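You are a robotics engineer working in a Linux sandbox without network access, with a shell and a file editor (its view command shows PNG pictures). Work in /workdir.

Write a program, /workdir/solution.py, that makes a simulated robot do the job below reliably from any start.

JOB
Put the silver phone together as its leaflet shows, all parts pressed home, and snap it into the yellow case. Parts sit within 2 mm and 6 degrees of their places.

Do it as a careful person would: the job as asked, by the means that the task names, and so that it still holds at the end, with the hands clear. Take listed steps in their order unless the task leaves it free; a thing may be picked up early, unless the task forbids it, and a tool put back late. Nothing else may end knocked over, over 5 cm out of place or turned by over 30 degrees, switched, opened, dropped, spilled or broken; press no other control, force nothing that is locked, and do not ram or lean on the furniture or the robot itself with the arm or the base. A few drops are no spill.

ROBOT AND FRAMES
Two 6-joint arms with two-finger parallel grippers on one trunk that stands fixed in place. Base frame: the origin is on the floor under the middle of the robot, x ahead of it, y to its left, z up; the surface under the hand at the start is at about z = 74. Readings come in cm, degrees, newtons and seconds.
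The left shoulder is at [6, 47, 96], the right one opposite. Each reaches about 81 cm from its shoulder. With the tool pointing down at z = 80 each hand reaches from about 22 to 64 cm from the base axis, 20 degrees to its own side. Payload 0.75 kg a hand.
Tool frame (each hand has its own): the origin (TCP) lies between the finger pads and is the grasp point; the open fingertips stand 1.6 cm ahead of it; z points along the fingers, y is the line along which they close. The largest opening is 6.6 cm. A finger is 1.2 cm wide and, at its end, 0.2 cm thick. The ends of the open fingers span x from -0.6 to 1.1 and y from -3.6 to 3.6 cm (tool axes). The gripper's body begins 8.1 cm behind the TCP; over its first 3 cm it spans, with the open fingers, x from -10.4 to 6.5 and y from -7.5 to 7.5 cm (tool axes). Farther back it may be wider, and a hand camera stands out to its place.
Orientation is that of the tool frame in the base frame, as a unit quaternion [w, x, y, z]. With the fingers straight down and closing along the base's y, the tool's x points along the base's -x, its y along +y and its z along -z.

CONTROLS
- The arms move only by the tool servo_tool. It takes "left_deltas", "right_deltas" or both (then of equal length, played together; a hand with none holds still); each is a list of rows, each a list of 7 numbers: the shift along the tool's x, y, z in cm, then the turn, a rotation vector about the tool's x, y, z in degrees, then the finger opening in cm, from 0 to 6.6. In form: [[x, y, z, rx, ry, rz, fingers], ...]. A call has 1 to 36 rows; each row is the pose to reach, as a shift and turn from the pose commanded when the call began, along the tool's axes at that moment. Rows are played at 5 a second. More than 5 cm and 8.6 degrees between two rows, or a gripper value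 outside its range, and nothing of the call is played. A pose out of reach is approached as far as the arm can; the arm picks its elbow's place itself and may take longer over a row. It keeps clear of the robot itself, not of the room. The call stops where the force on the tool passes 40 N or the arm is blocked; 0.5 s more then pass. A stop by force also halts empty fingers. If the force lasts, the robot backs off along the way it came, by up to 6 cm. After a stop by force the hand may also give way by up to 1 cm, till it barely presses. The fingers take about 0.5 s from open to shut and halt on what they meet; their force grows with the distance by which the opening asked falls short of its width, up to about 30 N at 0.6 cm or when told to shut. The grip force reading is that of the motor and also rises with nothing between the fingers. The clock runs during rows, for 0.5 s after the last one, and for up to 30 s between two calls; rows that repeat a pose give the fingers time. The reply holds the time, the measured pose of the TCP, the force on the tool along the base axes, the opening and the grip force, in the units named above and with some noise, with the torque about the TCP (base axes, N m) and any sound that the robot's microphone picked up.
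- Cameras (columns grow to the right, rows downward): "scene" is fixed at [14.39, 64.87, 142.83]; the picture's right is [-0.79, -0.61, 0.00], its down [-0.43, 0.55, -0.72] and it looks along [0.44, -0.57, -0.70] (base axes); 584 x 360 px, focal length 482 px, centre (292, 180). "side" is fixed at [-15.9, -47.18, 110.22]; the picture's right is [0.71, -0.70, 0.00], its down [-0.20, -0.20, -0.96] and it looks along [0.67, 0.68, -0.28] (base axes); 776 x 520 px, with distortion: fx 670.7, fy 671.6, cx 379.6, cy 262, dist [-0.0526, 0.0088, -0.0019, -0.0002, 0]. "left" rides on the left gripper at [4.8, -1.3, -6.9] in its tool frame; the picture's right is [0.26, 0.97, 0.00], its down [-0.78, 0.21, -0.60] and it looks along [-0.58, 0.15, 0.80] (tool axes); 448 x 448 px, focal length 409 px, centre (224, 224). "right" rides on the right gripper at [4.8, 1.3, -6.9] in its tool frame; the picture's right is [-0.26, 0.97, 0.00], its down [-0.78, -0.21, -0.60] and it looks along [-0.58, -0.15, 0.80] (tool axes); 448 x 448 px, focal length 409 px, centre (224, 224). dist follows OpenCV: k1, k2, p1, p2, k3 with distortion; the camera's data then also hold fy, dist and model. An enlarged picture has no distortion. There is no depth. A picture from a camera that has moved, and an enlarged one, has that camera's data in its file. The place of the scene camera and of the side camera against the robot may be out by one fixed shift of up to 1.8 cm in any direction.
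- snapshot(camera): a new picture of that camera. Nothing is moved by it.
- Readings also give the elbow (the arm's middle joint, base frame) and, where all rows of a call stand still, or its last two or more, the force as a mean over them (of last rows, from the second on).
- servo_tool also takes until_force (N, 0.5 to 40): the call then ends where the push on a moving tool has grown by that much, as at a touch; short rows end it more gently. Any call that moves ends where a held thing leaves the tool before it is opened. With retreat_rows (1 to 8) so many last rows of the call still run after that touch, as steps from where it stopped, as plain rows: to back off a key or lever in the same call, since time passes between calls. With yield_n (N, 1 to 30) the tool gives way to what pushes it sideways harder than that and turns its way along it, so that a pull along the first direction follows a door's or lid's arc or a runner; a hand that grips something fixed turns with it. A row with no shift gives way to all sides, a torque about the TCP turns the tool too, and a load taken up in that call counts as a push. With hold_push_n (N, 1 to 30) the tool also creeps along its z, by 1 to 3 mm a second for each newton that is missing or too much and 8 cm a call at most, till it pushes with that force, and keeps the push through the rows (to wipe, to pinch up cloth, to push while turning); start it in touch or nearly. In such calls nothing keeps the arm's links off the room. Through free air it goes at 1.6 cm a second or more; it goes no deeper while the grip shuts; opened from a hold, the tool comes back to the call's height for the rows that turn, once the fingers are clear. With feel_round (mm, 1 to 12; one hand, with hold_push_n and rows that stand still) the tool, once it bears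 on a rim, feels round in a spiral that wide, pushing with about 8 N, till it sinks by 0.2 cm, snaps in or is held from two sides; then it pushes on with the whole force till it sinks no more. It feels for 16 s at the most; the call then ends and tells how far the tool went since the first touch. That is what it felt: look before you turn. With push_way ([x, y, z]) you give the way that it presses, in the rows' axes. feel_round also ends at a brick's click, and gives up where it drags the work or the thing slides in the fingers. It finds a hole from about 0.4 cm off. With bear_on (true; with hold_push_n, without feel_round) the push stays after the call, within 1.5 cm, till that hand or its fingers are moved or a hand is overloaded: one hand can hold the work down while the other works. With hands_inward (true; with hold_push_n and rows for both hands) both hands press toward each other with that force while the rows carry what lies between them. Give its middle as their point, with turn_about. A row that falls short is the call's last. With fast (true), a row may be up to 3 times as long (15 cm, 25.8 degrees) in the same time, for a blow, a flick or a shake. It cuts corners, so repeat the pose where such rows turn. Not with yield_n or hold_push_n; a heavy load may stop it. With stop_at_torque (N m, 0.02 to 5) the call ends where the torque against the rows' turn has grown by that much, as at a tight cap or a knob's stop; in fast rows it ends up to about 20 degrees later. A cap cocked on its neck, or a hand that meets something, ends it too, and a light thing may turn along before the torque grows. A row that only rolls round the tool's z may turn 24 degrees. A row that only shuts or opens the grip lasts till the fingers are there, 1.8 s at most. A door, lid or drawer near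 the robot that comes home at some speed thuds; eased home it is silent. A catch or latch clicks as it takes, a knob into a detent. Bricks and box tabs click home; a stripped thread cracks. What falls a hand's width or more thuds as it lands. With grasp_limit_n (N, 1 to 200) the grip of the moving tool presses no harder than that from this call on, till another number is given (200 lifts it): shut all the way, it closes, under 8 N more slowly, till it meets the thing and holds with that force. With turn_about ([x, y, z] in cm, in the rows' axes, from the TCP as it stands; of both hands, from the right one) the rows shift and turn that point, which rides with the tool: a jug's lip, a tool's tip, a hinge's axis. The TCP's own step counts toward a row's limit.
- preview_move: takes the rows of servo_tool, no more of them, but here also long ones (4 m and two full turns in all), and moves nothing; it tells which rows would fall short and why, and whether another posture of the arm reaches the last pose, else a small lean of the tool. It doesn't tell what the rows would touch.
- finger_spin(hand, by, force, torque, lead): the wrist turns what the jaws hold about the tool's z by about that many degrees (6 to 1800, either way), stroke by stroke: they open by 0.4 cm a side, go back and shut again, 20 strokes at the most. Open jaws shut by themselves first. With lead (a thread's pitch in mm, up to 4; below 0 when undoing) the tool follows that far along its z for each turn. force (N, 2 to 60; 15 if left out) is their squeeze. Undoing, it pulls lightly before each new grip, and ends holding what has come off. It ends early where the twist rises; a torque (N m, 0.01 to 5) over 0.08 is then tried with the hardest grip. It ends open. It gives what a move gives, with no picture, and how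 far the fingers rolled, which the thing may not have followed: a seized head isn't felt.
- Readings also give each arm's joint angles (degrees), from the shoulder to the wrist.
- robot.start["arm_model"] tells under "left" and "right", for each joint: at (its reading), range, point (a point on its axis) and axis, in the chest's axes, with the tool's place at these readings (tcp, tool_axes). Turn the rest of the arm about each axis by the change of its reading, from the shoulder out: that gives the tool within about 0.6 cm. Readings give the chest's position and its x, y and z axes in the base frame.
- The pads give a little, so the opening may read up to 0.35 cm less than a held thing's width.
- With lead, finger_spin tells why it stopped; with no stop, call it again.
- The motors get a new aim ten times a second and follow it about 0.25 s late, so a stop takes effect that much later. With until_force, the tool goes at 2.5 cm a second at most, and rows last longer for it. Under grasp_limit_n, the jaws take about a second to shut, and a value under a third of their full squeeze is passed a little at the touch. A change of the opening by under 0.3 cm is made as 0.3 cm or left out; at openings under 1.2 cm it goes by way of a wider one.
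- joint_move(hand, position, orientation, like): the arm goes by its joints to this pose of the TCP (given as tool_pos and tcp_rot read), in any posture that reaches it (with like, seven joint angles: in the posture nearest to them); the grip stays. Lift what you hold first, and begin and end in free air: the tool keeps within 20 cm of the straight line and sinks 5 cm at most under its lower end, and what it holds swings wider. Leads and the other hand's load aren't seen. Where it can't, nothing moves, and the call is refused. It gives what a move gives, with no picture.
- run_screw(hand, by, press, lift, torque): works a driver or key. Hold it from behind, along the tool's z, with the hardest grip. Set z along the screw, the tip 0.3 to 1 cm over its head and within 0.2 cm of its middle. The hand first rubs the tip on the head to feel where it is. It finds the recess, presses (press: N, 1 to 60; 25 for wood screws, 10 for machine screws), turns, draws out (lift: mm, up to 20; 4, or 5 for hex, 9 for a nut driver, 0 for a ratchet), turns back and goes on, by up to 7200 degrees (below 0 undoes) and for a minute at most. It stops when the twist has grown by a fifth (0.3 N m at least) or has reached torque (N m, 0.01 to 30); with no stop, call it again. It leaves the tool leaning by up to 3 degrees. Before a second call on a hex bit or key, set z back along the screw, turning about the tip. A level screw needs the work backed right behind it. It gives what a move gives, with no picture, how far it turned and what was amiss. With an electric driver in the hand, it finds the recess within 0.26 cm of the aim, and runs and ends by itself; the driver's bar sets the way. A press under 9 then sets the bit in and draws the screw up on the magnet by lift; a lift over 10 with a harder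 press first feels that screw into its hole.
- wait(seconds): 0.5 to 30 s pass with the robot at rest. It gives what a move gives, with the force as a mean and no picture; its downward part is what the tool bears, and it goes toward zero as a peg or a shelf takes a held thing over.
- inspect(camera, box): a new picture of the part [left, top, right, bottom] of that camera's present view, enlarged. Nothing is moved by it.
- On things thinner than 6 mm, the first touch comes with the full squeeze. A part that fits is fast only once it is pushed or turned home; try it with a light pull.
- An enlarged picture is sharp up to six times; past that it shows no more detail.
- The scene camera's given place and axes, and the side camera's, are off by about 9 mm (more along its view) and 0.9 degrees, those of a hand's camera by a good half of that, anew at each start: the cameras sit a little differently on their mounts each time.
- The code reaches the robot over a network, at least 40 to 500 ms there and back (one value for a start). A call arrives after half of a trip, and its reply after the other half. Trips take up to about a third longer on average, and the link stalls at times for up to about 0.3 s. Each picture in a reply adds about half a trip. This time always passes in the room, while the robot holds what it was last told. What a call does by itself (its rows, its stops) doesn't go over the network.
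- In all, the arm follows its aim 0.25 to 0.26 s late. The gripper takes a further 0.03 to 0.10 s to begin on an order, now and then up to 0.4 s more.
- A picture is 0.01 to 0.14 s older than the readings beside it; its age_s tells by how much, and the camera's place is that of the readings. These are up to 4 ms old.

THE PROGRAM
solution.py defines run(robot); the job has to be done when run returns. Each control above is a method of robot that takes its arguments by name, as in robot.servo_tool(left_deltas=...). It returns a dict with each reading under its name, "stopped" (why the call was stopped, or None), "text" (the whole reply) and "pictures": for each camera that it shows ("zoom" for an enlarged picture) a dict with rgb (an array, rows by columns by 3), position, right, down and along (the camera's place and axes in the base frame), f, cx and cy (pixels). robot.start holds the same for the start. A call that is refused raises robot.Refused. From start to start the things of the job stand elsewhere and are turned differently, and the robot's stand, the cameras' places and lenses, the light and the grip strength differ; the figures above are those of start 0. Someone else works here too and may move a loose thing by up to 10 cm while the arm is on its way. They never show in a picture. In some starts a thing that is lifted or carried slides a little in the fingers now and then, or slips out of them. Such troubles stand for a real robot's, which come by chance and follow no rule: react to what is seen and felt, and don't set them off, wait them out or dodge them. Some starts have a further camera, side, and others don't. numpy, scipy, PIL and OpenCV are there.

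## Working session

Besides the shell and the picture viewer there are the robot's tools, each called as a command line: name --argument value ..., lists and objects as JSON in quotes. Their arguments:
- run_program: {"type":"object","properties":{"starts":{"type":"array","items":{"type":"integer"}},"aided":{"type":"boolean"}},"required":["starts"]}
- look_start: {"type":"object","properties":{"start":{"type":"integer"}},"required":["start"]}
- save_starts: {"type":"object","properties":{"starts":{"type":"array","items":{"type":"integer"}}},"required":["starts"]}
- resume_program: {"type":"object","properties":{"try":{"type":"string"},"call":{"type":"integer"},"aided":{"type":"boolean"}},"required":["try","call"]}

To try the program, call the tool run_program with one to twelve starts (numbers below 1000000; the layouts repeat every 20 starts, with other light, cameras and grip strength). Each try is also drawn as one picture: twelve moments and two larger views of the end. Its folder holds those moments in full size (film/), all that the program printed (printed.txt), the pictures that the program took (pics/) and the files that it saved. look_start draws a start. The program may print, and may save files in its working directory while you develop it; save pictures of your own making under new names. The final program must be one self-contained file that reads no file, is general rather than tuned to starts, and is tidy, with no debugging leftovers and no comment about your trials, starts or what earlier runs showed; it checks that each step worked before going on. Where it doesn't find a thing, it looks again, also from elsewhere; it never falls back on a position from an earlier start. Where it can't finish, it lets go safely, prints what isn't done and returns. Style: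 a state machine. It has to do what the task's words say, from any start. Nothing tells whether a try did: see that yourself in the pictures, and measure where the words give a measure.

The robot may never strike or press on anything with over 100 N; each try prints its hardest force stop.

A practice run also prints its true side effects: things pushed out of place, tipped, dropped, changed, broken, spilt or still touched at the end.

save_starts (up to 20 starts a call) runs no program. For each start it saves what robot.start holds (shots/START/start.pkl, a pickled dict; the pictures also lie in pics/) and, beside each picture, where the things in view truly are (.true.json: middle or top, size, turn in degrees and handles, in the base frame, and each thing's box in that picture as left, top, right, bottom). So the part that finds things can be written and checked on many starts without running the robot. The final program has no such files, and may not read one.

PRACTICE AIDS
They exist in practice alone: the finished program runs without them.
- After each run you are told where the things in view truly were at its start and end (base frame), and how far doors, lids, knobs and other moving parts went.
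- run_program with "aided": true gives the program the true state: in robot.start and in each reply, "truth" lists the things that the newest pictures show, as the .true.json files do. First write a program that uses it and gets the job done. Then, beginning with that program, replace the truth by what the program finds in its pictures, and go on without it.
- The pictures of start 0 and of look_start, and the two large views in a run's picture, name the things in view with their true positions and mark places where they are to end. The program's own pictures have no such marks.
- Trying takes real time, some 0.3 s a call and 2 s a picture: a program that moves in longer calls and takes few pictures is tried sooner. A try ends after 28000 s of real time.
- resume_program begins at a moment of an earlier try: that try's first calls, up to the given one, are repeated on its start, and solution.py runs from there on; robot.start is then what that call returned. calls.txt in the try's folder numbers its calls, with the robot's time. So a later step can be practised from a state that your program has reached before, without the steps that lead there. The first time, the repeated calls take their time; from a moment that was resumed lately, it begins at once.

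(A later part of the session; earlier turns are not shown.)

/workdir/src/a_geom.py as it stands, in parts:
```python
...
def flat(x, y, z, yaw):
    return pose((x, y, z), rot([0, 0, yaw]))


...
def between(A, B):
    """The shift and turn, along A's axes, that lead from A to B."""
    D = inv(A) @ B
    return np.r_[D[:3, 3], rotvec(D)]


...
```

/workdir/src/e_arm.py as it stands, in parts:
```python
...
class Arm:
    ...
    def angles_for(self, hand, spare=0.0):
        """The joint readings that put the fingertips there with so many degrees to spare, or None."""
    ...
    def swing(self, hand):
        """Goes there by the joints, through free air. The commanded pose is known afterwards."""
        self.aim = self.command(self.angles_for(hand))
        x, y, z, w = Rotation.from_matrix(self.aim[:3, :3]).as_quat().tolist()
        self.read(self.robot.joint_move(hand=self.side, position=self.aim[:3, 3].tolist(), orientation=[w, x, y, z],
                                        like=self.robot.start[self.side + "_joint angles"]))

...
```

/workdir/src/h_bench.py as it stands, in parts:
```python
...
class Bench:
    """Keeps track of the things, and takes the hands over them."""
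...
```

run_program --starts '[12,9,5]' --aided true

```text
start 12: the program ran to its end; ended at 474 s after 306 calls; force stops 0; side effects: sp frame is still touched; sp frame does not stay where it was left; sp camera does not stay where it was left; sp earpiece does not stay where it was left; picture: runs/031_start12/film.png
truly, at the start (base frame, cm): yellow phone case middle [44.7, 6.7, 74.4], turned -85.0 degrees; earpiece speaker middle [31.2, 35.9, 75.5], turned -21.0 degrees; square loudspeaker middle [32.3, -12.4, 75.5], turned -120.0 degrees; vibration motor middle [30.6, -17.6, 75.5], turned -28.0 degrees; silver phone frame middle [32.8, 7.4, 74.3], turned -91.0 degrees; green logic board middle [34.9, 23.3, 75.4], turned -111.0 degrees; steel shield lid middle [38.2, 27.9, 75.4], turned -97.0 degrees; camera module middle [39.6, 32.7, 75.5], turned -120.0 degrees; blue charging board middle [34.0, -7.1, 75.5], turned -100.0 degrees; slim red battery middle [24.4, 14.8, 74.2], turned -143.0 degrees; black touch screen middle [40.4, -15.0, 75.4], turned -111.0 degrees; square parts board middle [33.1, 29.3, 74.6], turned -111.0 degrees; square parts board middle [37.1, -13.9, 74.6], turned -108.0 degrees; smartphone leaflet middle [67.4, 17.1, 87.3], turned -74.0 degrees; green plug middle [42.2, 57.1, 74.5], turned -90.0 degrees; long parts board middle [49.3, -48.8, 74.6], turned -90.0 degrees
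truly, at the end (base frame, cm): yellow phone case middle [44.7, 6.7, 74.4], turned -85.0 degrees; earpiece speaker middle [24.4, 5.0, 74.6], turned -92.0 degrees; square loudspeaker middle [32.3, -12.4, 75.5], turned -120.0 degrees; vibration motor middle [30.6, -17.6, 75.5], turned -28.0 degrees; silver phone frame middle [25.5, -0.2, 74.7], turned -91.0 degrees; green logic board middle [25.6, 2.7, 74.6], turned -92.0 degrees; steel shield lid middle [25.5, 2.7, 74.9], turned -91.0 degrees; camera module middle [26.9, 4.9, 74.7], turned -91.0 degrees; blue charging board middle [34.0, -7.1, 75.5], turned -100.0 degrees; slim red battery middle [24.4, 14.8, 74.2], turned -143.0 degrees; black touch screen middle [40.4, -15.0, 75.4], turned -111.0 degrees; square parts board middle [37.1, -13.9, 74.6], turned -108.0 degrees; square parts board middle [32.9, 29.3, 74.6], turned -111.0 degrees; blue silicone pad middle [37.0, -48.8, 75.4], turned -88.0 degrees; open red phone middle [45.2, -48.8, 75.6], turned -93.0 degrees; long parts board middle [49.3, -48.8, 74.6], turned -90.0 degrees
Pressed home: logic board
[115] grasp shield: Setback: stopped in row 4 (left hand): the held thing left the tool; the commanded pose is now the measured one
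Pressed home: shield lid
Pressed home: earpiece
[268] check camera: Setback: the camera module isn't where it was
[299] lower camera: Setback: the left arm fell short
[306] lower camera: Setback: the left arm fell short
stopped by cfg
calls 306 pics 92 clock 474

start 9: the program ran to its end; ended at 238 s after 170 calls; force stops 0; side effects: none; picture: runs/031_start9/film.png
truly, at the start (base frame, cm): yellow phone case middle [48.3, -5.9, 74.4], turned -89.0 degrees; earpiece speaker middle [39.8, 19.7, 75.5], turned -5.0 degrees; square loudspeaker middle [40.3, -29.3, 75.5], turned -77.0 degrees; vibration motor middle [42.6, -34.3, 75.5], turned 15.0 degrees; silver phone frame middle [29.4, -6.4, 74.3], turned -80.0 degrees; green logic board middle [46.8, 8.5, 75.4], turned -95.0 degrees; steel shield lid middle [48.7, 13.9, 75.4], turned -81.0 degrees; camera module middle [48.8, 18.9, 75.5], turned -104.0 degrees; blue charging board middle [38.0, -24.3, 75.5], turned -57.0 degrees; slim red battery middle [55.4, 30.1, 74.2], turned 77.0 degrees; black touch screen middle [48.0, -25.7, 75.4], turned -68.0 degrees; square parts board middle [44.8, -27.2, 74.6], turned -65.0 degrees; square parts board middle [43.5, 13.8, 74.6], turned -95.0 degrees
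truly, at the end (base frame, cm): yellow phone case middle [48.3, -5.9, 74.4], turned -89.0 degrees; earpiece speaker middle [39.7, 19.7, 75.5], turned -5.0 degrees; square loudspeaker middle [40.3, -29.3, 75.5], turned -77.0 degrees; vibration motor middle [42.6, -34.3, 75.5], turned 15.0 degrees; silver phone frame middle [39.4, -10.6, 74.3], turned -81.0 degrees; green logic board middle [39.0, -7.8, 74.3], turned -81.0 degrees; steel shield lid middle [38.9, -7.8, 74.5], turned -79.0 degrees; camera module middle [48.7, 18.9, 75.5], turned -104.0 degrees; blue charging board middle [38.0, -24.3, 75.5], turned -57.0 degrees; slim red battery middle [55.4, 30.1, 74.2], turned 77.0 degrees; black touch screen middle [48.0, -25.7, 75.4], turned -68.0 degrees; square parts board middle [43.4, 13.8, 74.6], turned -95.0 degrees; square parts board middle [44.8, -27.2, 74.6], turned -65.0 degrees; green lead middle [30.9, 45.5, 74.2]; green plug middle [42.2, 42.1, 74.5], turned -90.0 degrees; green plug middle [42.2, 48.9, 74.5], turned -90.0 degrees
Pressed home: logic board
[132] check shield: Setback: the shield lid isn't in its seat
[141] grasp shield: Setback: the fingers missed the shield lid
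[170] grasp shield: Setback: the shield lid isn't where it was
stopped by cfg
calls 170 pics 72 clock 238

start 5: the program ran to its end; ended at 264 s after 197 calls; force stops 0; side effects: none; picture: runs/031_start5/film.png
truly, at the start (base frame, cm): yellow phone case middle [56.6, -5.9, 74.4], turned -89.0 degrees; earpiece speaker middle [46.4, 24.8, 75.5], turned -7.0 degrees; square loudspeaker middle [48.2, -24.3, 75.5], turned -120.0 degrees; vibration motor middle [46.5, -29.5, 75.5], turned -28.0 degrees; silver phone frame middle [43.5, -5.2, 74.3], turned -110.0 degrees; green logic board middle [53.1, 13.4, 75.4], turned -97.0 degrees; steel shield lid middle [55.2, 18.7, 75.4], turned -83.0 degrees; camera module middle [55.4, 23.7, 75.5], turned -106.0 degrees; blue charging board middle [50.0, -19.1, 75.5], turned -100.0 degrees; slim red battery middle [36.1, 11.1, 74.2], turned -158.0 degrees; black touch screen middle [56.3, -26.9, 75.4], turned -111.0 degrees; square parts board middle [53.0, -25.8, 74.6], turned -108.0 degrees; square parts board middle [49.9, 18.9, 74.6], turned -97.0 degrees
truly, at the end (base frame, cm): yellow phone case middle [56.6, -5.9, 74.4], turned -89.0 degrees; earpiece speaker middle [34.1, 3.8, 74.4], turned -71.0 degrees; square loudspeaker middle [48.2, -24.3, 75.5], turned -120.0 degrees; vibration motor middle [46.5, -29.5, 75.5], turned -28.0 degrees; silver phone frame middle [37.0, -0.7, 74.3], turned -71.0 degrees; green logic board middle [36.0, 2.1, 74.3], turned -71.0 degrees; steel shield lid middle [35.9, 2.1, 74.5], turned -71.0 degrees; camera module middle [55.4, 23.7, 75.5], turned -106.0 degrees; blue charging board middle [50.0, -19.1, 75.5], turned -100.0 degrees; slim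 red battery middle [36.1, 11.1, 74.2], turned -158.0 degrees; black touch screen middle [56.3, -26.9, 75.4], turned -111.0 degrees; square parts board middle [49.9, 18.9, 74.6], turned -97.0 degrees; square parts board middle [53.0, -25.8, 74.6], turned -108.0 degrees; green lead middle [40.9, 45.5, 74.2]; green plug middle [52.2, 42.1, 74.5], turned -90.0 degrees
Pressed home: logic board
Pressed home: shield lid
[183] check earpiece: Setback: the earpiece isn't in its seat
[192] grasp earpiece: Setback: the fingers missed the earpiece
[197] choose earpiece: Setback: there is no way to move the earpiece
stopped by cfg
calls 197 pics 81 clock 264
```

```bash
cd /workdir && cut -c1-260 runs/031_start12/log.txt | sed -n '14,400p'; ls runs/031_start12
```

```text
[65] t=96 CHOOSE logic
  plan logic left turn 90 at [ 0.    0.   -0.08] lean 0 cost 0.45 seat cpu 0.1
[65] t=96 GRASP logic
  [67] see logic s0.94 v1.00 (33.56,22.95,75.26) yaw -111.0 tilt 0.1 moved [ 0.05 -0.08 -0.04 -0.   -0.1  -0.17] true [34.9, 23.3] z[75.3, 75.6] yaw -111.0 tilt 0
  [69] see logic s0.93 v1.00 (33.55,22.97,75.28) yaw -111.0 tilt 0.0 moved [-0.01 -0.02 -0.02 -0.04  0.01 -0.  ] true [34.9, 23.3] z[75.3, 75.6] yaw -111.0 tilt 0
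  [69] ease 0 calls [ 0.16  0.04 -0.13  0.09] -> [ 0.16  0.04 -0.13  0.09] 0.0
  [74] ease 4 calls [-0.09  0.06 -0.08  0.1 ] -> [ 0.03 -0.01  0.04 -0.15] 0.09251089345812602
  [75] see logic s0.90 v1.00 (33.53,22.98,75.27) yaw -111.0 tilt 0.2 moved [-0.   -0.02 -0.02 -0.19 -0.04  0.01] true [34.9, 23.3] z[75.3, 75.6] yaw -111.0 tilt 0
  [80] held s0.86 v0.87 moved [-0.   -0.06 -0.03 -0.18 -0.33 -0.06] opening 2.15 (33.43,23.10,77.55) yaw -110.8 tilt 0.8 true [34.8, 23.4] z[77.5, 77.9] yaw -111.0 tilt 0
[80] t=118 LOWER logic
  [82] see frame s0.95 v0.29 (31.48,7.12,74.03) yaw -91.5 tilt 0.1 moved [ 0.06  0.02  0.02 -0.06 -0.07 -0.03] true [32.8, 7.4] z[74.0, 74.6] yaw -91.0 tilt 0
  [83] held s0.79 v0.88 moved [-0.   -0.    0.   -0.12  0.26  0.03] opening 2.15 (31.60,10.22,78.07) yaw -91.4 tilt 0.5 true [33.0, 10.5] z[78.1, 78.4] yaw -92.0 tilt 1
  [86] held s0.84 v0.86 moved [ 0.    0.    0.    0.27 -0.11 -0.05] opening 2.15 (31.60,10.07,74.63) yaw -91.5 tilt 0.4 true [33.0, 10.4] z[74.6, 75.0] yaw -91.0 tilt 0
  [86] see frame s0.94 v0.23 (31.46,7.13,74.04) yaw -91.5 tilt 0.3 moved [-0.   -0.02  0.02 -0.23 -0.1  -0.05] true [32.8, 7.4] z[74.0, 74.6] yaw -91.0 tilt 0
  [90] ease 4 calls [-0.06 -0.03 -0.08  0.  ] -> [ 0.01  0.04 -0.   -0.12] 0.02039328042501154
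[92] t=136 CHECK logic
  [94] see logic s0.95 v1.00 (31.51,10.04,74.29) yaw -92.2 tilt 0.3 moved [-0.01 -0.03  0.15  0.47  0.23 -0.7 ] true [32.9, 10.4] z[74.2, 74.5] yaw -92.0 tilt 0
  [94] see frame s0.97 v0.49 (31.44,7.13,74.07) yaw -91.5 tilt 0.1 moved [ 0.01 -0.03  0.04 -0.07 -0.08 -0.03] true [32.8, 7.4] z[74.0, 74.6] yaw -92.0 tilt 0
[94] t=138 PRESS logic
  [98] ease 1 calls [ 0.03  0.11 -0.24 -0.14] -> [-0.07  0.06 -0.15  0.2 ] 0.0
  [99] heard: snap
  [100] bear 14 'heard: snap' [-0.1   0.27 -0.3 ]
[101] t=151 CHECK logic
  [103] see logic s0.93 v1.00 (31.54,10.07,74.11) yaw -91.9 tilt 0.2 moved [-0.03  0.05 -0.34  0.24  0.08  0.26] true [32.9, 10.4] z[74.1, 74.4] yaw -92.0 tilt 0
  [103] see frame s0.97 v0.49 (31.44,7.16,74.05) yaw -91.5 tilt 0.1 moved [-0.03 -0.02  0.02 -0.08 -0.06 -0.04] true [32.8, 7.5] z[74.0, 74.6] yaw -92.0 tilt 0
[103] t=152 NEXT_STEP logic
[103] t=152 CHOOSE shield
  plan shield left turn 0 at [ 0.    0.   -0.08] lean 0 cost 0.15 seat cpu 0.0
[103] t=152 GRASP shield
  [105] see shield s0.86 v1.00 (36.77,27.64,75.19) yaw -96.6 tilt 3.1 moved [-0.22 -0.28  0.35 -0.17  2.19  0.18] true [38.2, 27.9] z[75.3, 75.4] yaw -97.0 tilt 0
  [107] see shield s0.82 v1.00 (36.76,27.65,75.27) yaw -97.0 tilt 0.2 moved [-0.03 -0.02 -0.01  0.12  0.03  0.02] true [38.2, 27.9] z[75.3, 75.4] yaw -97.0 tilt 0
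  [107] ease 0 calls [-0.24  0.12 -0.11  0.51] -> [-0.24  0.12 -0.11  0.51] 0.0
  [111] ease 3 calls [-0.05 -0.03 -0.22 -0.12] -> [-0.04  0.04 -0.04 -0.12] 0.0
  [112] see shield s0.90 v1.00 (36.76,27.65,75.28) yaw -97.0 tilt 0.1 moved [-0.01 -0.    0.   -0.   -0.12 -0.02] true [38.2, 27.9] z[75.3, 75.4] yaw -97.0 tilt 0
  [115] stopped: stopped in row 4 (left hand): the held thing left the tool; the commanded pose is now the measured one
  TROUBLE stopped in row 4 (left hand): the held thing left the tool; the commanded pose is now the measured one
[115] t=173 BACK_OFF shield
[117] t=176 CHOOSE shield
  [120] see shield s0.89 v1.00 (36.81,27.66,75.01) yaw -96.8 tilt 2.3 moved [ 0.04  0.11 -1.7   0.25  2.12  0.24] true [38.0, 27.9] z[75.3, 75.4] yaw -97.0 tilt 0
  plan shield left turn 0 at [ 0.    0.   -0.08] lean 0 cost 0.15 seat cpu 0.8
[120] t=179 GRASP shield
  [122] see shield s0.81 v1.00 (36.63,27.66,75.20) yaw -96.9 tilt 0.4 moved [-0.   -0.08 -0.1  -0.06  0.33  0.22] true [38.0, 27.9] z[75.3, 75.4] yaw -97.0 tilt 0
  [124] see shield s0.90 v1.00 (36.62,27.71,75.27) yaw -97.2 tilt 0.3 moved [-0.03 -0.02 -0.01  0.06  0.25 -0.24] true [38.0, 27.9] z[75.3, 75.4] yaw -97.0 tilt 0
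  [126] ease 2 calls [-0.33  0.24 -0.63  0.4 ] -> [-0.11  0.16 -0.41 -0.09] 0.0
  [136] ease 9 calls [-0.22  0.2  -0.73 -0.17] -> [ 0.01 -0.09  0.05  0.08] 0.11121710681365471
  [137] see shield s0.91 v1.00 (36.63,27.70,75.28) yaw -97.2 tilt 0.0 moved [-0.01  0.   -0.   -0.01 -0.07 -0.05] true [38.0, 27.9] z[75.3, 75.4] yaw -97.0 tilt 0
  [141] held s0.86 v0.69 moved [-0.21 -0.02  0.18  2.1   3.12  1.27] opening 1.64 (36.68,27.72,77.34) yaw -96.0 tilt 3.4 true [38.1, 27.8] z[77.2, 77.3] yaw -97.0 tilt 0
[141] t=213 LOWER shield
  [143] see frame s0.98 v0.57 (31.44,7.21,74.08) yaw -91.4 tilt 0.2 moved [-0.03  0.    0.05  0.11 -0.08 -0.01] true [32.8, 7.5] z[74.0, 74.6] yaw -92.0 tilt 0
  [144] held s0.78 v0.76 moved [ 0.08  0.01 -0.11 -2.47 -2.83 -1.08] opening 1.64 (31.64,9.78,78.80) yaw -92.4 tilt 3.7 true [33.0, 10.0] z[78.6, 78.9] yaw -92.0 tilt 3
  [147] held s0.88 v0.76 moved [-0.   -0.    0.   -0.72  0.11 -0.31] opening 1.64 (31.70,10.03,75.64) yaw -91.8 tilt 0.5 true [33.1, 10.2] z[75.5, 75.7] yaw -91.0 tilt 1
  [147] see frame s0.96 v0.30 (31.46,7.20,74.06) yaw -91.4 tilt 0.3 moved [ 0.    0.02  0.02 -0.   -0.21  0.01] true [32.8, 7.5] z[74.0, 74.6] yaw -92.0 tilt 0
  [153] ease 6 calls [-0.27  0.09 -0.93 -0.37] -> [-0.03  0.01  0.01  0.28] 0.011237327407201292
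[155] t=235 CHECK shield
  [157] see shield s0.82 v1.00 (31.43,10.03,74.61) yaw -90.7 tilt 2.0 moved [ 0.08 -0.    0.18 -0.39  2.28  0.74] true [32.8, 10.3] z[74.5, 74.7] yaw -91.0 tilt 0
  [157] see frame s0.96 v0.57 (31.48,7.13,74.08) yaw -91.2 tilt 0.2 moved [ 0.08  0.03  0.04  0.08 -0.13  0.2 ] true [32.9, 7.4] z[74.0, 74.6] yaw -91.0 tilt 0
[157] t=237 PRESS shield
  [164] ease 4 calls [-0.38  0.23 -0.9  -0.1 ] -> [ 0.06 -0.02 -0.05  0.15] 0.0
  [166] bear 14 '' [-0.05  0.05  0.19]
  [167] heard: snap
  [168] bear 22 'heard: snap' [0.05 0.24 0.02]
[169] t=259 CHECK shield
  [171] see shield s0.84 v1.00 (31.44,10.02,74.39) yaw -91.0 tilt 0.4 moved [-0.05  0.   -0.08  0.1   0.41 -0.2 ] true [32.8, 10.3] z[74.4, 74.5] yaw -91.0 tilt 0
  [171] see frame s0.98 v0.56 (31.46,7.17,74.08) yaw -91.2 tilt 0.2 moved [-0.02 -0.01  0.04  0.02 -0.14  0.02] true [32.9, 7.4] z[74.0, 74.6] yaw -91.0 tilt 0
[171] t=260 NEXT_STEP shield
[171] t=260 CHOOSE earpiece
  plan earpiece left turn 0 at [0.   0.   0.12] lean 0 cost 0.51 seat cpu 0.0
[171] t=260 GRASP earpiece
  [173] see earpiece s1.00 v1.00 (29.67,35.74,75.30) yaw -21.1 tilt 0.1 moved [-0.17 -0.01 -0.    0.09  0.06 -0.01] true [31.0, 36.0] z[75.3, 75.7] yaw -21.0 tilt 0
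  [175] see earpiece s1.00 v1.00 (29.67,35.73,75.29) yaw -21.0 tilt 0.2 moved [-0.03 -0.01 -0.01  0.16  0.08  0.09] true [31.0, 36.0] z[75.3, 75.7] yaw -21.0 tilt 0
  [176] ease 1 calls [-0.35  0.28 -0.61 -0.03] -> [-0.15  0.21 -0.57 -0.14] 0.0
  [182] ease 5 calls [-0.35  0.24 -0.59 -0.25] -> [ 0.03  0.03 -0.04 -0.14] 0.0
  [183] see earpiece s1.00 v1.00 (29.67,35.75,75.29) yaw -21.0 tilt 0.2 moved [-0.02  0.01 -0.01  0.12  0.11  0.07] true [31.0, 36.0] z[75.3, 75.7] yaw -21.0 tilt 0
  [187] held s1.00 v0.82 moved [ 0.01  0.01 -0.03 -0.04  0.26  0.11] opening 2.04 (29.86,35.63,77.11) yaw -20.8 tilt 0.4 true [31.2, 35.8] z[77.1, 77.5] yaw -21.0 tilt 0
[187] t=286 LOWER earpiece
  [189] see frame s0.97 v0.56 (31.45,7.14,74.08) yaw -91.1 tilt 0.1 moved [ 0.01 -0.    0.04 -0.03  0.02  0.03] true [32.9, 7.4] z[74.0, 74.6] yaw -91.0 tilt 0
  [190] held s0.89 v0.82 moved [-0.01 -0.    0.02 -0.26  0.07 -0.13] opening 2.04 (30.55,12.32,78.52) yaw -91.0 tilt 0.5 true [31.9, 12.5] z[78.5, 78.9] yaw -91.0 tilt 1
  [193] held s0.99 v0.82 moved [ 0.01  0.   -0.01  0.5  -0.2   0.34] opening 2.04 (30.57,12.18,75.35) yaw -90.8 tilt 1.3 true [32.0, 12.4] z[75.3, 75.7] yaw -91.0 tilt 1
  [193] see frame s0.88 v0.25 (31.50,7.13,74.03) yaw -91.0 tilt 0.2 moved [ 0.02  0.04 -0.01  0.   -0.08  0.13] true [32.9, 7.4] z[74.0, 74.6] yaw -91.0 tilt 0
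  [198] ease 5 calls [-0.23  0.12 -0.89  0.2 ] -> [-0.03  0.03 -0.05  0.04] 0.0
[200] t=306 CHECK earpiece
  [202] see earpiece s0.91 v1.00 (30.38,12.30,74.31) yaw -90.9 tilt 4.4 moved [ 0.    0.04  0.19  0.92 -4.12  0.07] true [31.8, 12.6] z[74.2, 74.6] yaw -91.0 tilt 3
  [202] see frame s0.88 v0.57 (31.48,7.15,74.07) yaw -91.1 tilt 0.1 moved [-0.02 -0.    0.03  0.03  0.18 -0.09] true [32.9, 7.4] z[74.0, 74.6] yaw -91.0 tilt 0
[202] t=308 PRESS earpiece
  [208] ease 3 calls [-0.3   0.2  -0.88  0.31] -> [ 0.03 -0.05 -0.18 -0.09] 0.0
  [210] bear 14 '' [-0.03  0.29 -0.05]
  [212] bear 22 '' [ 0.02  0.28 -0.  ]
  [214] bear 29 '' [-0.02  0.25 -0.02]
  [216] bear 33 '' [-0.01  0.26 -0.06]
[217] t=337 CHECK earpiece
  [219] see earpiece s0.82 v1.00 (30.35,12.37,74.19) yaw -91.3 tilt 1.3 moved [-0.08 -0.03 -0.11 -0.35  3.21 -0.46] true [31.7, 12.6] z[74.1, 74.5] yaw -92.0 tilt 0
  [219] see frame s0.89 v0.57 (31.47,7.19,74.07) yaw -91.1 tilt 0.1 moved [-0.05 -0.01  0.03  0.04  0.17  0.03] true [32.9, 7.4] z[74.0, 74.6] yaw -91.0 tilt 0
[219] t=339 NEXT_STEP earpiece
[219] t=339 CHOOSE camera
  plan camera left turn 0 at [0.   0.   0.12] lean 0 cost 0.19 seat cpu 0.0
[219] t=339 GRASP camera
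  [221] see camera s0.92 v1.00 (38.02,32.49,75.17) yaw -120.1 tilt 0.2 moved [ 0.06 -0.21 -0.12 -0.06 -0.2  -0.36] true [39.4, 32.7] z[75.3, 75.7] yaw -120.0 tilt 0
  [223] see camera s0.92 v1.00 (38.02,32.51,75.20) yaw -120.0 tilt 0.3 moved [ 0.01 -0.05 -0.09  0.01 -0.27 -0.04] true [39.4, 32.7] z[75.3, 75.7] yaw -120.0 tilt 0
  [225] ease 2 calls [-0.29  0.27 -0.73  0.03] -> [-0.17  0.17 -0.56 -0.29] 0.0
  [232] ease 6 calls [-0.27  0.24 -0.79  0.28] -> [ 0.07 -0.01  0.04 -0.13] 0.04019973426350987
  [233] see camera s0.95 v1.00 (38.03,32.50,75.23) yaw -120.1 tilt 0.5 moved [ 0.02  0.   -0.05 -0.14 -0.5  -0.13] true [39.4, 32.7] z[75.3, 75.7] yaw -120.0 tilt 0
  [237] held s0.93 v0.78 moved [ 0.03  0.   -0.01 -0.22  0.13  0.06] opening 2.15 (38.21,32.38,77.29) yaw -120.0 tilt 0.5 true [39.6, 32.6] z[77.3, 77.7] yaw -120.0 tilt 0
[237] t=366 LOWER camera
  [239] see frame s0.94 v0.54 (31.47,7.18,74.06) yaw -91.1 tilt 0.2 moved [ 0.   -0.01  0.02  0.24 -0.    0.  ] true [32.9, 7.4] z[74.0, 74.6] yaw -91.0 tilt 0
  [240] held s0.91 v0.78 moved [-0.   -0.01  0.   -0.87 -0.4  -0.45] opening 2.15 (33.11,12.38,78.65) yaw -91.3 tilt 0.9 true [34.5, 12.6] z[78.6, 79.1] yaw -91.0 tilt 1
  [243] held s0.91 v0.78 moved [-0.02 -0.    0.03 -0.05  0.42 -0.08] opening 2.15 (33.24,12.09,75.58) yaw -90.9 tilt 1.0 true [34.6, 12.3] z[75.5, 76.0] yaw -90.0 tilt 2
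  [243] see frame s0.85 v0.23 (31.47,7.17,74.03) yaw -91.1 tilt 0.2 moved [ 0.01  0.01 -0.02  0.21 -0.09  0.02] true [32.9, 7.4] z[74.0, 74.6] yaw -91.0 tilt 0
  [252] ease 9 calls [-0.42  0.2  -1.12  0.18] -> [-0.02  0.03 -0.04  0.33] 0.008425107728342596
[254] t=393 CHECK camera
  [256] see camera s0.84 v1.00 (32.83,12.31,74.18) yaw -90.9 tilt 1.2 moved [-0.01  0.01  0.06 -0.91 -0.77  0.27] true [34.2, 12.6] z[74.2, 74.6] yaw -91.0 tilt 0
  [256] see frame s0.86 v0.44 (31.46,7.21,74.05) yaw -91.1 tilt 0.1 moved [-0.03 -0.    0.01  0.02 -0.04  0.08] true [32.9, 7.5] z[74.0, 74.6] yaw -91.0 tilt 0
[256] t=394 PRESS camera
  [263] ease 4 calls [-0.3   0.23 -0.93 -0.06] -> [-0.   -0.01 -0.13 -0.14] 0.0
  [264] heard: snap
  [265] bear 14 'heard: snap' [0.12 0.09 0.26]
[266] t=413 CHECK camera
  measure failed camera [(0.07, 0.15), (0.06, 0.15), (0.04, 0.15)] true [34.2, 12.6] z[74.1, 74.5] yaw -91.0 tilt 0
  TROUBLE the camera module isn't where it was
[268] t=415 BACK_OFF camera
[268] t=415 CHOOSE camera
  [271] see camera s0.85 v1.00 (33.13,12.14,73.33) yaw -90.3 tilt 7.3 moved [ 0.14  0.29 -0.69  3.48 -6.37  0.33] true [34.2, 12.6] z[74.1, 74.5] yaw -91.0 tilt 0
  plan frame left turn 0 at [0.  0.  0.2] lean 0 cost 0.00 site (24.11,-0.28,74.00) yaw -91.1 tilt 0.0 cpu 0.9
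[271] t=418 GRASP camera
  [273] see frame s0.96 v0.64 (31.48,7.26,74.07) yaw -91.0 tilt 0.2 moved [-0.06  0.01  0.02 -0.08 -0.12  0.05] true [32.9, 7.5] z[74.0, 74.6] yaw -91.0 tilt 0
  [275] see frame s0.95 v0.66 (31.47,7.31,74.04) yaw -91.0 tilt 0.2 moved [-0.06 -0.    0.   -0.17 -0.07 -0.01] true [32.9, 7.5] z[74.0, 74.6] yaw -91.0 tilt 0
  [277] ease 2 calls [-0.15  0.3  -0.84 -0.28] -> [-0.12  0.02 -0.44  0.05] 0.0
  [286] ease 8 calls [-0.24  0.16 -0.84  0.06] -> [-0.02 -0.11  0.04 -0.27] 0.17819384629959245
  [287] see frame s0.90 v0.74 (31.46,7.25,74.02) yaw -91.1 tilt 0.2 moved [ 0.04 -0.02 -0.02 -0.17 -0.05 -0.02] true [32.9, 7.5] z[74.0, 74.6] yaw -91.0 tilt 0
  [292] held s0.91 v0.70 moved [-0.07 -0.   -0.01 -0.27  0.19 -0.11] opening 5.81 (31.73,7.02,78.16) yaw -91.2 tilt 0.5 true [33.1, 7.2] z[78.1, 78.9] yaw -91.0 tilt 1
[292] t=451 LOWER camera
  [294] held s0.88 v0.70 moved [ 0.    0.    0.   -0.03  0.01  0.01] opening 5.81 (24.38,-0.32,78.55) yaw -91.0 tilt 0.6 true [25.7, -0.1] z[78.4, 79.2] yaw -91.0 tilt 1
  TROUBLE the left arm fell short
[299] t=463 BACK_OFF camera
[300] t=465 LOWER camera
  [302] held s0.88 v0.70 moved [-0.    0.    0.   -0.   -0.01  0.  ] opening 5.81 (24.00,-0.33,77.80) yaw -90.9 tilt 0.1 true [25.4, -0.1] z[77.7, 78.4] yaw -91.0 tilt 0
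  TROUBLE the left arm fell short
calls.txt
ck_0.pkl
ck_101.pkl
ck_103.pkl
ck_115.pkl
ck_117.pkl
ck_120.pkl
ck_141.pkl
ck_155.pkl
ck_157.pkl
ck_169.pkl
ck_171.pkl
ck_187.pkl
ck_200.pkl
ck_202.pkl
ck_217.pkl
ck_219.pkl
ck_237.pkl
ck_254.pkl
ck_256.pkl
ck_266.pkl
ck_268.pkl
ck_271.pkl
ck_292.pkl
ck_299.pkl
ck_300.pkl
ck_306.pkl
ck_65.pkl
ck_80.pkl
ck_92.pkl
ck_94.pkl
film
film.png
log.txt
pics
printed.txt
rec.pkl
s0000_survey_logic.jpg
s0065_grasp_logic.jpg
s0080_lower_logic.jpg
s0092_check_logic.jpg
s0101_check_logic.jpg
s0103_grasp_shield.jpg
s0117_choose_shield.jpg
s0120_grasp_shield.jpg
s0141_lower_shield.jpg
s0155_check_shield.jpg
s0169_check_shield.jpg
s0171_grasp_earpiece.jpg
s0187_lower_earpiece.jpg
s0200_check_earpiece.jpg
s0217_check_earpiece.jpg
s0219_grasp_camera.jpg
s0237_lower_camera.jpg
s0254_check_camera.jpg
s0266_check_camera.jpg
s0268_choose_camera.jpg
s0271_grasp_camera.jpg
s0292_lower_camera.jpg
s0300_lower_camera.jpg
solution.py
```

```bash
cd /workdir && sed -n '112,118p;296,306p' runs/031_start12/calls.txt | cut -c1-330; python3 -c "
from vu import sheet
import cv2
ims=[cv2.imread('runs/031_start12/'+f)[:,:,::-1] for f in ['s0200_check_earpiece.jpg','s0217_check_earpiece.jpg','s0254_check_camera.jpg','s0266_check_camera.jpg']]
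import numpy as np
W=max(i.shape[1] for i in ims)
rows=[np.pad(i,((0,0),(0,W-i.shape[1]),(0,0))) for i in ims]
cv2.imwrite('v/a.jpg',np.vstack([np.hstack(rows[:2]),np.hstack(rows[2:])])[:,:,::-1])
"
```

```text
112 167.5 s inspect
113 169.1 s servo_tool
114 170.6 s servo_tool
115 172.6 s servo_tool
116 173.9 s servo_tool
117 175.5 s servo_tool
118 179.0 s servo_tool
296 458.2 s servo_tool
297 460.1 s servo_tool
298 461.7 s servo_tool
299 463.1 s servo_tool
300 465.1 s servo_tool
301 466.6 s servo_tool
302 466.9 s inspect
303 468.9 s servo_tool
304 470.8 s servo_tool
305 472.4 s servo_tool
306 473.6 s servo_tool
```

View /workdir/v/a.jpg

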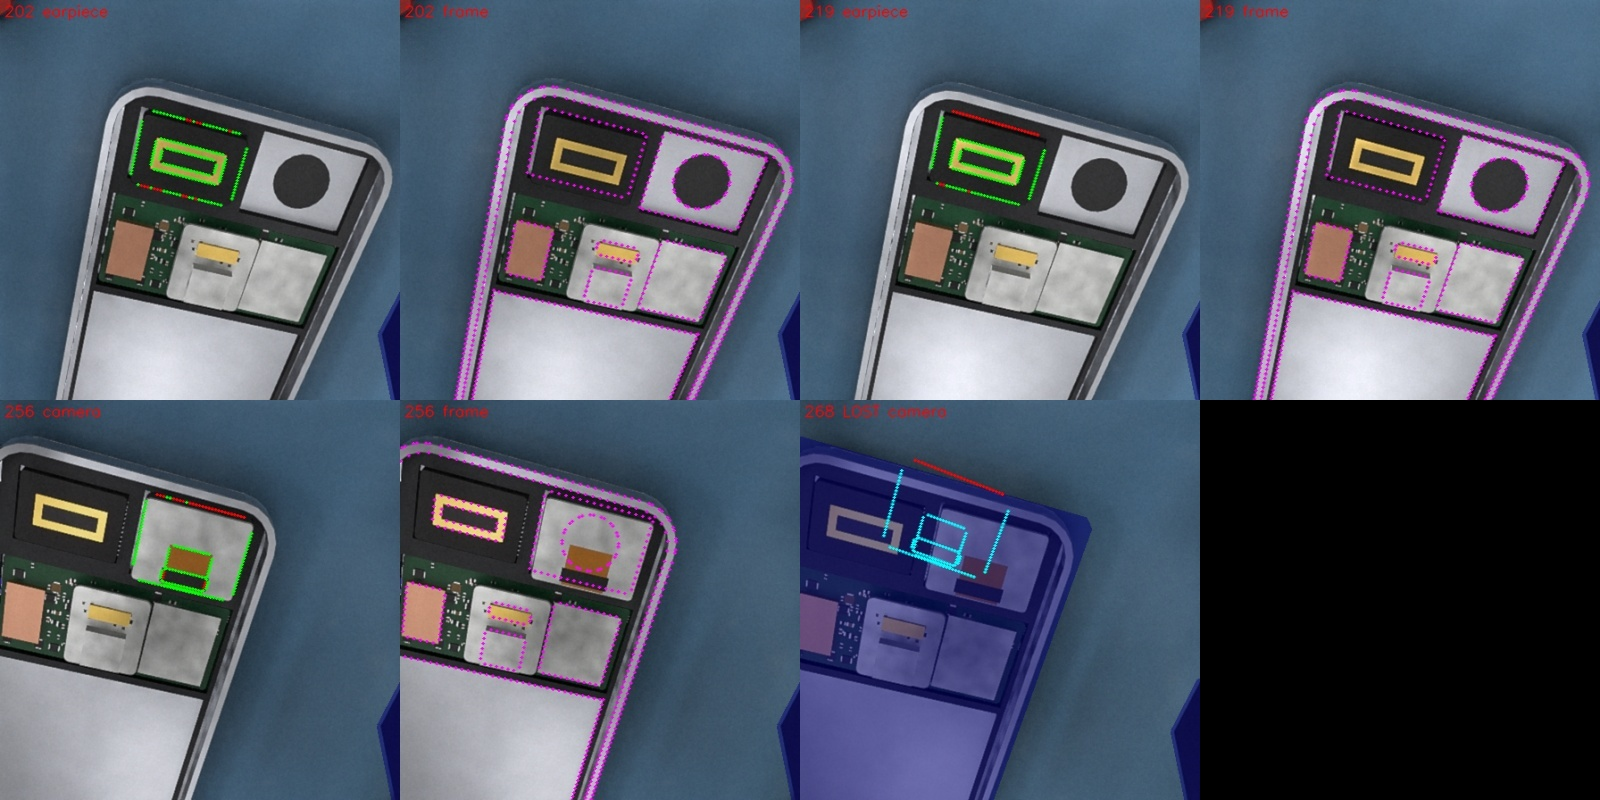

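```bash
cd /workdir && cut -c1-230 runs/031_start9/log.txt | awk '/CHOOSE shield/{f=1} f' | head -60; echo; cut -c1-230 runs/031_start5/log.txt | awk '/CHOOSE earpiece/{f=1} f'; grep -h "ease\|bear" runs/031_start5/log.txt | cut -c1-120
```

```text
[96] t=139 CHOOSE shield
  plan shield left turn 0 at [ 0.    0.   -0.02] lean -12 cost 1.02 seat cpu 0.0
[96] t=139 GRASP shield
  [99] see shield s0.85 v1.00 (48.34,13.85,75.23) yaw -81.5 tilt 0.5 moved [-0.13 -0.03 -0.07 -0.2   0.32 -0.11] true [48.7, 13.9] z[75.3, 75.4] yaw -81.0 tilt 0
  [101] see shield s0.87 v0.92 (48.31,13.90,75.31) yaw -81.4 tilt 0.6 moved [-0.08 -0.03  0.02  0.01  0.47  0.09] true [48.7, 13.9] z[75.3, 75.4] yaw -81.0 tilt 0
  [101] ease 0 calls [-0.03  0.02  0.08 -0.  ] -> [-0.03  0.02  0.08 -0.  ] 0.0844906425144103
  [104] ease 2 calls [ 0.06 -0.16 -0.03 -0.08] -> [ 0.02 -0.02 -0.03 -0.33] 0.0
  [105] see shield s0.82 v0.92 (48.36,13.87,75.26) yaw -81.4 tilt 0.1 moved [ 0.01  0.04 -0.03 -0.14 -0.22  0.  ] true [48.7, 13.9] z[75.3, 75.4] yaw -81.0 tilt 0
  [106] ease 1 calls [ 0.06 -0.05 -0.09 -0.33] -> [ 0.1   0.   -0.02  0.18] 0.0
  [107] see shield s0.85 v0.92 (48.38,13.86,75.26) yaw -81.4 tilt 0.2 moved [ 0.02  0.03 -0.03 -0.15 -0.27 -0.07] true [48.7, 13.9] z[75.3, 75.4] yaw -81.0 tilt 0
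  [112] held s0.71 v0.68 moved [-0.12 -0.01  0.07  0.17  1.88  0.65] opening 1.64 (48.12,14.01,77.58) yaw -81.5 tilt 1.5 true [48.5, 13.9] z[77.5, 77.7] yaw -81.0 tilt 1
[112] t=160 LOWER shield
  [114] see frame s0.95 v0.55 (28.96,-6.40,74.17) yaw -79.9 tilt 0.2 moved [-0.   -0.02  0.11 -0.15 -0.06  0.02] true [29.4, -6.4] z[74.0, 74.6] yaw -80.0 tilt 0
  [115] held s0.87 v0.68 moved [-0.   -0.    0.01 -0.04 -0.21 -0.1 ] opening 1.64 (28.49,-3.44,77.88) yaw -80.2 tilt 0.1 true [28.9, -3.5] z[77.6, 77.8] yaw -80.0 tilt 2
  [118] held s0.85 v0.68 moved [-0.04  0.02 -0.11  1.99  6.65  0.31] opening 1.64 (28.44,-3.48,74.80) yaw -79.7 tilt 6.7 true [28.9, -3.5] z[74.6, 75.0] yaw -80.0 tilt 7
  [118] see frame s0.94 v0.28 (29.01,-6.34,74.14) yaw -80.8 tilt 0.1 moved [-0.04  0.06  0.08 -0.07 -0.03 -0.88] true [29.4, -6.3] z[74.0, 74.6] yaw -81.0 tilt 0
  [118] ease 0 calls [ 0.01 -0.02 -0.08  0.63] -> [ 0.01 -0.02 -0.08  0.63] 0.0
[120] t=170 CHECK shield
  [124] see shield s0.74 v1.00 (28.45,-3.47,74.71) yaw -78.2 tilt 2.8 moved [-0.03  0.    0.19  1.8   2.34  2.55] true [28.9, -3.5] z[74.5, 74.7] yaw -79.0 tilt 0
  [124] see frame s0.94 v0.52 (29.03,-6.31,74.03) yaw -80.9 tilt 0.1 moved [-0.03  0.04 -0.03 -0.08  0.   -0.19] true [29.4, -6.3] z[74.0, 74.6] yaw -81.0 tilt 0
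[124] t=178 PRESS shield
  [127] ease 0 calls [ 0.08  0.04 -0.19 -0.04] -> [ 0.08  0.04 -0.19 -0.04] 0.0
  [128] heard: snap
  [129] bear 14 'heard: snap' [-0.05 -0.    0.02]
[130] t=188 CHECK shield
  [132] see shield s0.73 v1.00 (28.34,-3.47,74.68) yaw -78.8 tilt 0.1 moved [-0.05 -0.12  0.19 -0.07 -0.03  0.09] true [28.9, -3.5] z[74.4, 74.5] yaw -79.0 tilt 0
  [132] see frame s0.95 v0.53 (28.99,-6.32,74.01) yaw -80.8 tilt 0.2 moved [ 0.   -0.03 -0.04 -0.15  0.01  0.09] true [29.4, -6.4] z[74.0, 74.6] yaw -81.0 tilt 0
  TROUBLE the shield lid isn't in its seat
[132] t=190 BACK_OFF shield
[132] t=190 CHOOSE shield
  plan shield right turn 90 at [ 0.    0.   -0.08] lean 0 cost 0.87 seat cpu 0.0
[132] t=190 GRASP shield
  [134] see shield s0.76 v1.00 (28.35,-3.49,74.65) yaw -78.6 tilt 0.1 moved [-0.   -0.05  0.15  0.01  0.05  0.11] true [28.9, -3.5] z[74.4, 74.5] yaw -79.0 tilt 0
  [136] see shield s0.70 v1.00 (28.30,-3.48,74.68) yaw -78.7 tilt 0.1 moved [-0.03 -0.07  0.16 -0.05 -0.07 -0.08] true [28.9, -3.5] z[74.4, 74.5] yaw -79.0 tilt 0
  [136] ease 0 calls [-0.06 -0.1  -0.11  0.13] -> [-0.06 -0.1  -0.11  0.13] 0.0
  [138] ease 1 calls [-0.12 -0.12 -0.16  0.01] -> [ 0.08  0.02 -0.01  0.01] 0.0
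  [139] see shield s0.72 v1.00 (28.30,-3.47,74.63) yaw -78.6 tilt 0.1 moved [-0.01 -0.03  0.1   0.02  0.    0.05] true [28.9, -3.5] z[74.4, 74.5] yaw -79.0 tilt 0
  TROUBLE the fingers missed the shield lid
[141] t=200 BACK_OFF shield
[143] t=203 CHOOSE shield
  [146] see shield s0.86 v1.00 (28.63,-3.32,74.01) yaw -77.9 tilt 3.1 moved [ 0.    0.22 -0.65  0.33  2.91  0.79] true [28.9, -3.5] z[74.4, 74.5] yaw -79.0 tilt 0
  plan frame right turn 0 at [0.  0.  0.2] lean 0 cost 0.00 site (38.98,-10.65,74.00) yaw -80.8 tilt 0.0 cpu 1.1
[146] t=206 GRASP shield
  [149] see frame s0.91 v0.64 (29.00,-6.28,74.00) yaw -80.8 tilt 0.2 moved [-0.01  0.01 -0.04 -0.2   0.08  0.01] true [29.4, -6.4] z[74.0, 74.6] yaw -81.0 tilt 0
  [151] see frame s0.88 v0.68 (29.02,-6.25,73.99) yaw -80.7 tilt 0.2 moved [-0.03  0.02 -0.05 -0.18  0.12  0.03] true [29.4, -6.4] z[74.0, 74.6] yaw -81.0 tilt 0
  [151] ease 0 calls [ 0.06 -0.1  -0.18 -0.11] -> [ 0.06 -0.1  -0.18 -0.11] 0.0
  [152] ease 0 calls [0.09 0.04 0.   0.05] -> [0.09 0.04 0.   0.05] 0.004943850462240107
  [153] see frame s0.88 v0.67 (28.99,-6.28,74.00) yaw -80.7 tilt 0.2 moved [ 0.01 -0.03 -0.04 -0.16  0.03  0.02] true [29.4, -6.4] z[74.0, 74.6] yaw -81.0 tilt 0
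  [158] held s0.91 v0.64 moved [ 0.09 -0.   -0.05 -0.15 -0.18 -0.01] opening 5.81 (28.98,-6.36,77.52) yaw -80.6 tilt 0.4 true [29.4, -6.4] z[77.5, 78.2] yaw -81.0 tilt 0
[158] t=223 LOWER shield
  [160] held s0.83 v0.64 moved [-0.   -0.    0.    0.01  0.01  0.02] opening 5.81 (38.89,-10.72,77.70) yaw -80.7 tilt 0.1 true [39.3, -10.7] z[77.8, 78.4] yaw -81.0 tilt 0
  [163] ease 1 calls [ 0.01  0.02 -0.17 -0.07] -> [-0.05 -0.06 -0.05 -0.07] 0.0
  [168] see frame s0.89 v0.66 (39.02,-10.60,73.95) yaw -81.0 tilt 0.2 moved [-0.04  0.05 -0.05 -0.17 -0.08 -0.16] true [39.4, -10.6] z[74.0, 74.6] yaw -81.0 tilt 0
[168] t=236 CHOOSE shield
  plan shield right turn 0 at [0. 0. 0.] lean 0 cost 1.69 seat cpu 0.0
[168] t=236 GRASP shield
  measure failed shield [(0.0, 0.91), (0.0, 0.87), (0.0, 0.79)] true [38.9, -7.8] z[74.4, 74.5] yaw -79.0 tilt 0
  TROUBLE the shield lid isn't where it was

[159] t=210 CHOOSE earpiece
  plan earpiece left turn 0 at [0.   0.   0.12] lean 0 cost 0.52 seat cpu 0.0
[159] t=210 GRASP earpiece
  [162] see earpiece s1.00 v1.00 (46.74,24.79,75.38) yaw -6.8 tilt 0.1 moved [ 0.05  0.04  0.08  0.13 -0.03  0.18] true [46.4, 24.8] z[75.3, 75.7] yaw -7.0 tilt 0
  [164] see earpiece s1.00 v1.00 (46.73,24.80,75.37) yaw -6.9 tilt 0.1 moved [-0.    0.01  0.06 -0.06  0.08  0.  ] true [46.4, 24.8] z[75.3, 75.7] yaw -7.0 tilt 0
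  [164] ease 0 calls [ 0.   -0.01 -0.08  0.2 ] -> [ 0.   -0.01 -0.08  0.2 ] 0.0
  [165] ease 0 calls [ 0.    0.06 -0.    0.13] -> [ 0.    0.06 -0.    0.13] 0.0
  [166] see earpiece s1.00 v1.00 (46.74,24.80,75.35) yaw -6.9 tilt 0.1 moved [-0.    0.01  0.04 -0.09  0.05 -0.03] true [46.4, 24.8] z[75.3, 75.7] yaw -7.0 tilt 0
  [171] held s1.00 v0.81 moved [-0.02 -0.   -0.01 -0.01 -0.12  0.18] opening 2.03 (46.56,24.83,77.60) yaw -6.9 tilt 0.2 true [46.3, 24.9] z[77.5, 77.9] yaw -7.0 tilt 0
[171] t=229 LOWER earpiece
  [173] see frame s0.97 v0.51 (36.96,-0.72,74.06) yaw -70.3 tilt 0.1 moved [-0.04 -0.07  0.05  0.   -0.    0.01] true [36.7, -0.7] z[74.0, 74.6] yaw -70.0 tilt 0
  [174] held s0.98 v0.81 moved [-0.01 -0.01  0.04 -0.99 -1.65 -0.52] opening 2.03 (34.04,3.61,77.95) yaw -70.8 tilt 2.0 true [33.8, 3.6] z[77.9, 78.3] yaw -70.0 tilt 0
  [177] held s0.96 v0.81 moved [-0.    0.01 -0.03  0.78  1.82  0.4 ] opening 2.03 (34.12,3.65,74.59) yaw -69.9 tilt 1.9 true [33.9, 3.7] z[74.5, 75.0] yaw -70.0 tilt 2
  [177] see frame s0.80 v0.22 (37.03,-0.72,74.00) yaw -70.3 tilt 0.2 moved [ 0.01  0.05 -0.02 -0.04 -0.2  -0.  ] true [36.7, -0.7] z[74.0, 74.6] yaw -70.0 tilt 0
  [179] ease 2 calls [-0.01  0.06 -0.17  0.33] -> [-0.01  0.05  0.01  0.08] 0.00892233041653867
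[181] t=242 CHECK earpiece
  [183] see earpiece s0.91 v1.00 (34.08,3.68,74.28) yaw -70.7 tilt 6.5 moved [ 0.01 -0.04  0.19  3.24 -5.45 -0.41] true [33.8, 3.8] z[74.1, 74.7] yaw -71.0 tilt 5
  [183] see frame s0.90 v0.50 (36.98,-0.74,74.05) yaw -70.2 tilt 0.1 moved [ 0.01 -0.04  0.04 -0.05  0.04  0.01] true [36.7, -0.7] z[74.0, 74.6] yaw -70.0 tilt 0
  TROUBLE the earpiece isn't in its seat
[183] t=244 BACK_OFF earpiece
[183] t=244 CHOOSE earpiece
  plan earpiece left turn 0 at [0.   0.   0.12] lean 0 cost 2.14 seat cpu 0.0
[183] t=244 GRASP earpiece
  [185] see earpiece s0.75 v1.00 (34.11,3.69,74.22) yaw -70.5 tilt 6.0 moved [ 0.    0.03 -0.06  0.05  0.67  0.11] true [33.8, 3.8] z[74.1, 74.7] yaw -71.0 tilt 5
  [187] see earpiece s0.83 v1.00 (34.09,3.70,74.21) yaw -70.8 tilt 4.6 moved [-0.02 -0.02 -0.   -0.65  1.17 -0.23] true [33.8, 3.8] z[74.1, 74.7] yaw -71.0 tilt 5
  [187] ease 0 calls [-0.1  -0.1  -0.    0.13] -> [-0.1  -0.1  -0.    0.13] 0.0
  [189] ease 1 calls [ 0.08 -0.   -0.07 -0.13] -> [ 0.02 -0.04  0.04  0.19] 0.036172219262823546
  [190] see earpiece s0.85 v1.00 (34.11,3.72,74.23) yaw -70.8 tilt 4.7 moved [-0.01  0.03  0.02  0.01 -0.05 -0.07] true [33.8, 3.8] z[74.1, 74.7] yaw -71.0 tilt 5
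  TROUBLE the fingers missed the earpiece
[192] t=259 BACK_OFF earpiece
[194] t=261 CHOOSE earpiece
  [197] see earpiece s0.99 v1.00 (34.35,3.70,74.22) yaw -70.8 tilt 7.1 moved [ 0.06  0.31 -0.13  1.02 -2.15  0.23] true [34.1, 3.8] z[74.1, 74.7] yaw -71.0 tilt 5
  TROUBLE there is no way to move the earpiece
  [71] ease 0 calls [0.04 0.04 0.13 0.24] -> [0.04 0.04 0.13 0.24] 0.12900111257411595
  [74] ease 2 calls [ 0.    0.   -0.14  0.14] -> [-0.07 -0.    0.03  0.3 ] 0.0309425964740484
  [85] ease 1 calls [-0.    0.05 -0.09  0.06] -> [-0.04  0.02 -0.01  0.02] 0.0
  [95] ease 0 calls [-0.07  0.11 -0.08  0.02] -> [-0.07  0.11 -0.08  0.02] 0.0
  [98] ease 2 calls [ 0.1  -0.05  0.15  0.07] -> [0.   0.05 0.03 0.09] 0.15176360798707833
  [110] ease 0 calls [ 0.02 -0.04 -0.06  0.17] -> [ 0.02 -0.04 -0.06  0.17] 0.0
  [118] ease 0 calls [ 0.01 -0.03 -0.18 -0.05] -> [ 0.01 -0.03 -0.18 -0.05] 0.0
  [120] bear 14 'heard: snap' [-0.06  0.09 -0.12]
  [128] ease 0 calls [-0.05  0.06  0.04 -1.14] -> [-0.05  0.06  0.04 -1.14] 0.03893941080767149
  [131] ease 2 calls [ 0.03 -0.09  0.16  0.11] -> [ 0.05 -0.03  0.    0.09] 0.15942383795669457
  [146] ease 3 calls [-0.02 -0.03 -0.22  0.85] -> [ 0.03 -0.01 -0.04  0.34] 0.0
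  [154] ease 0 calls [-0.04  0.04 -0.09 -0.02] -> [-0.04  0.04 -0.09 -0.02] 0.0
  [156] bear 14 'heard: snap' [-0.03  0.12 -0.06]
  [164] ease 0 calls [ 0.   -0.01 -0.08  0.2 ] -> [ 0.   -0.01 -0.08  0.2 ] 0.0
  [165] ease 0 calls [ 0.    0.06 -0.    0.13] -> [ 0.    0.06 -0.    0.13] 0.0
  [179] ease 2 calls [-0.01  0.06 -0.17  0.33] -> [-0.01  0.05  0.01  0.08] 0.00892233041653867
  [187] ease 0 calls [-0.1  -0.1  -0.    0.13] -> [-0.1  -0.1  -0.    0.13] 0.0
  [189] ease 1 calls [ 0.08 -0.   -0.07 -0.13] -> [ 0.02 -0.04  0.04  0.19] 0.036172219262823546
```

```bash
cd /workdir && cat > x1.py <<'E'
from tr import *
import re
def go(robot):
    b=Bench(robot)
    for arm in b.arms: arm.swing(arm.berth)
    arm=b.arms[0]; first=True
    for y in (-12,0,12,24):
      for yaw in (0,45,90,135,180,-135,-90,-45):
        H=[flat(x,y,74.3,yaw)@DOWN for x in [36]+list(range(32,11,-1))]
        if arm.angles_for(H[0]) is None: continue
        rows=[[*map(float,between(arm.aim,h@inv(TIP))),3.0] for h in H]
        try: r=robot.preview_move(left_deltas=rows)
        except robot.Refused as e: print('ref',e); continue
        open('log.txt','a').write(f'== {y} {yaw}\n'+r['text']+'\n')
E
cat > solution.py <<'E'
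import sys; sys.path.insert(0,'/workdir')
import x1
def run(robot): x1.go(robot)
E
```

```text
(no output)
```

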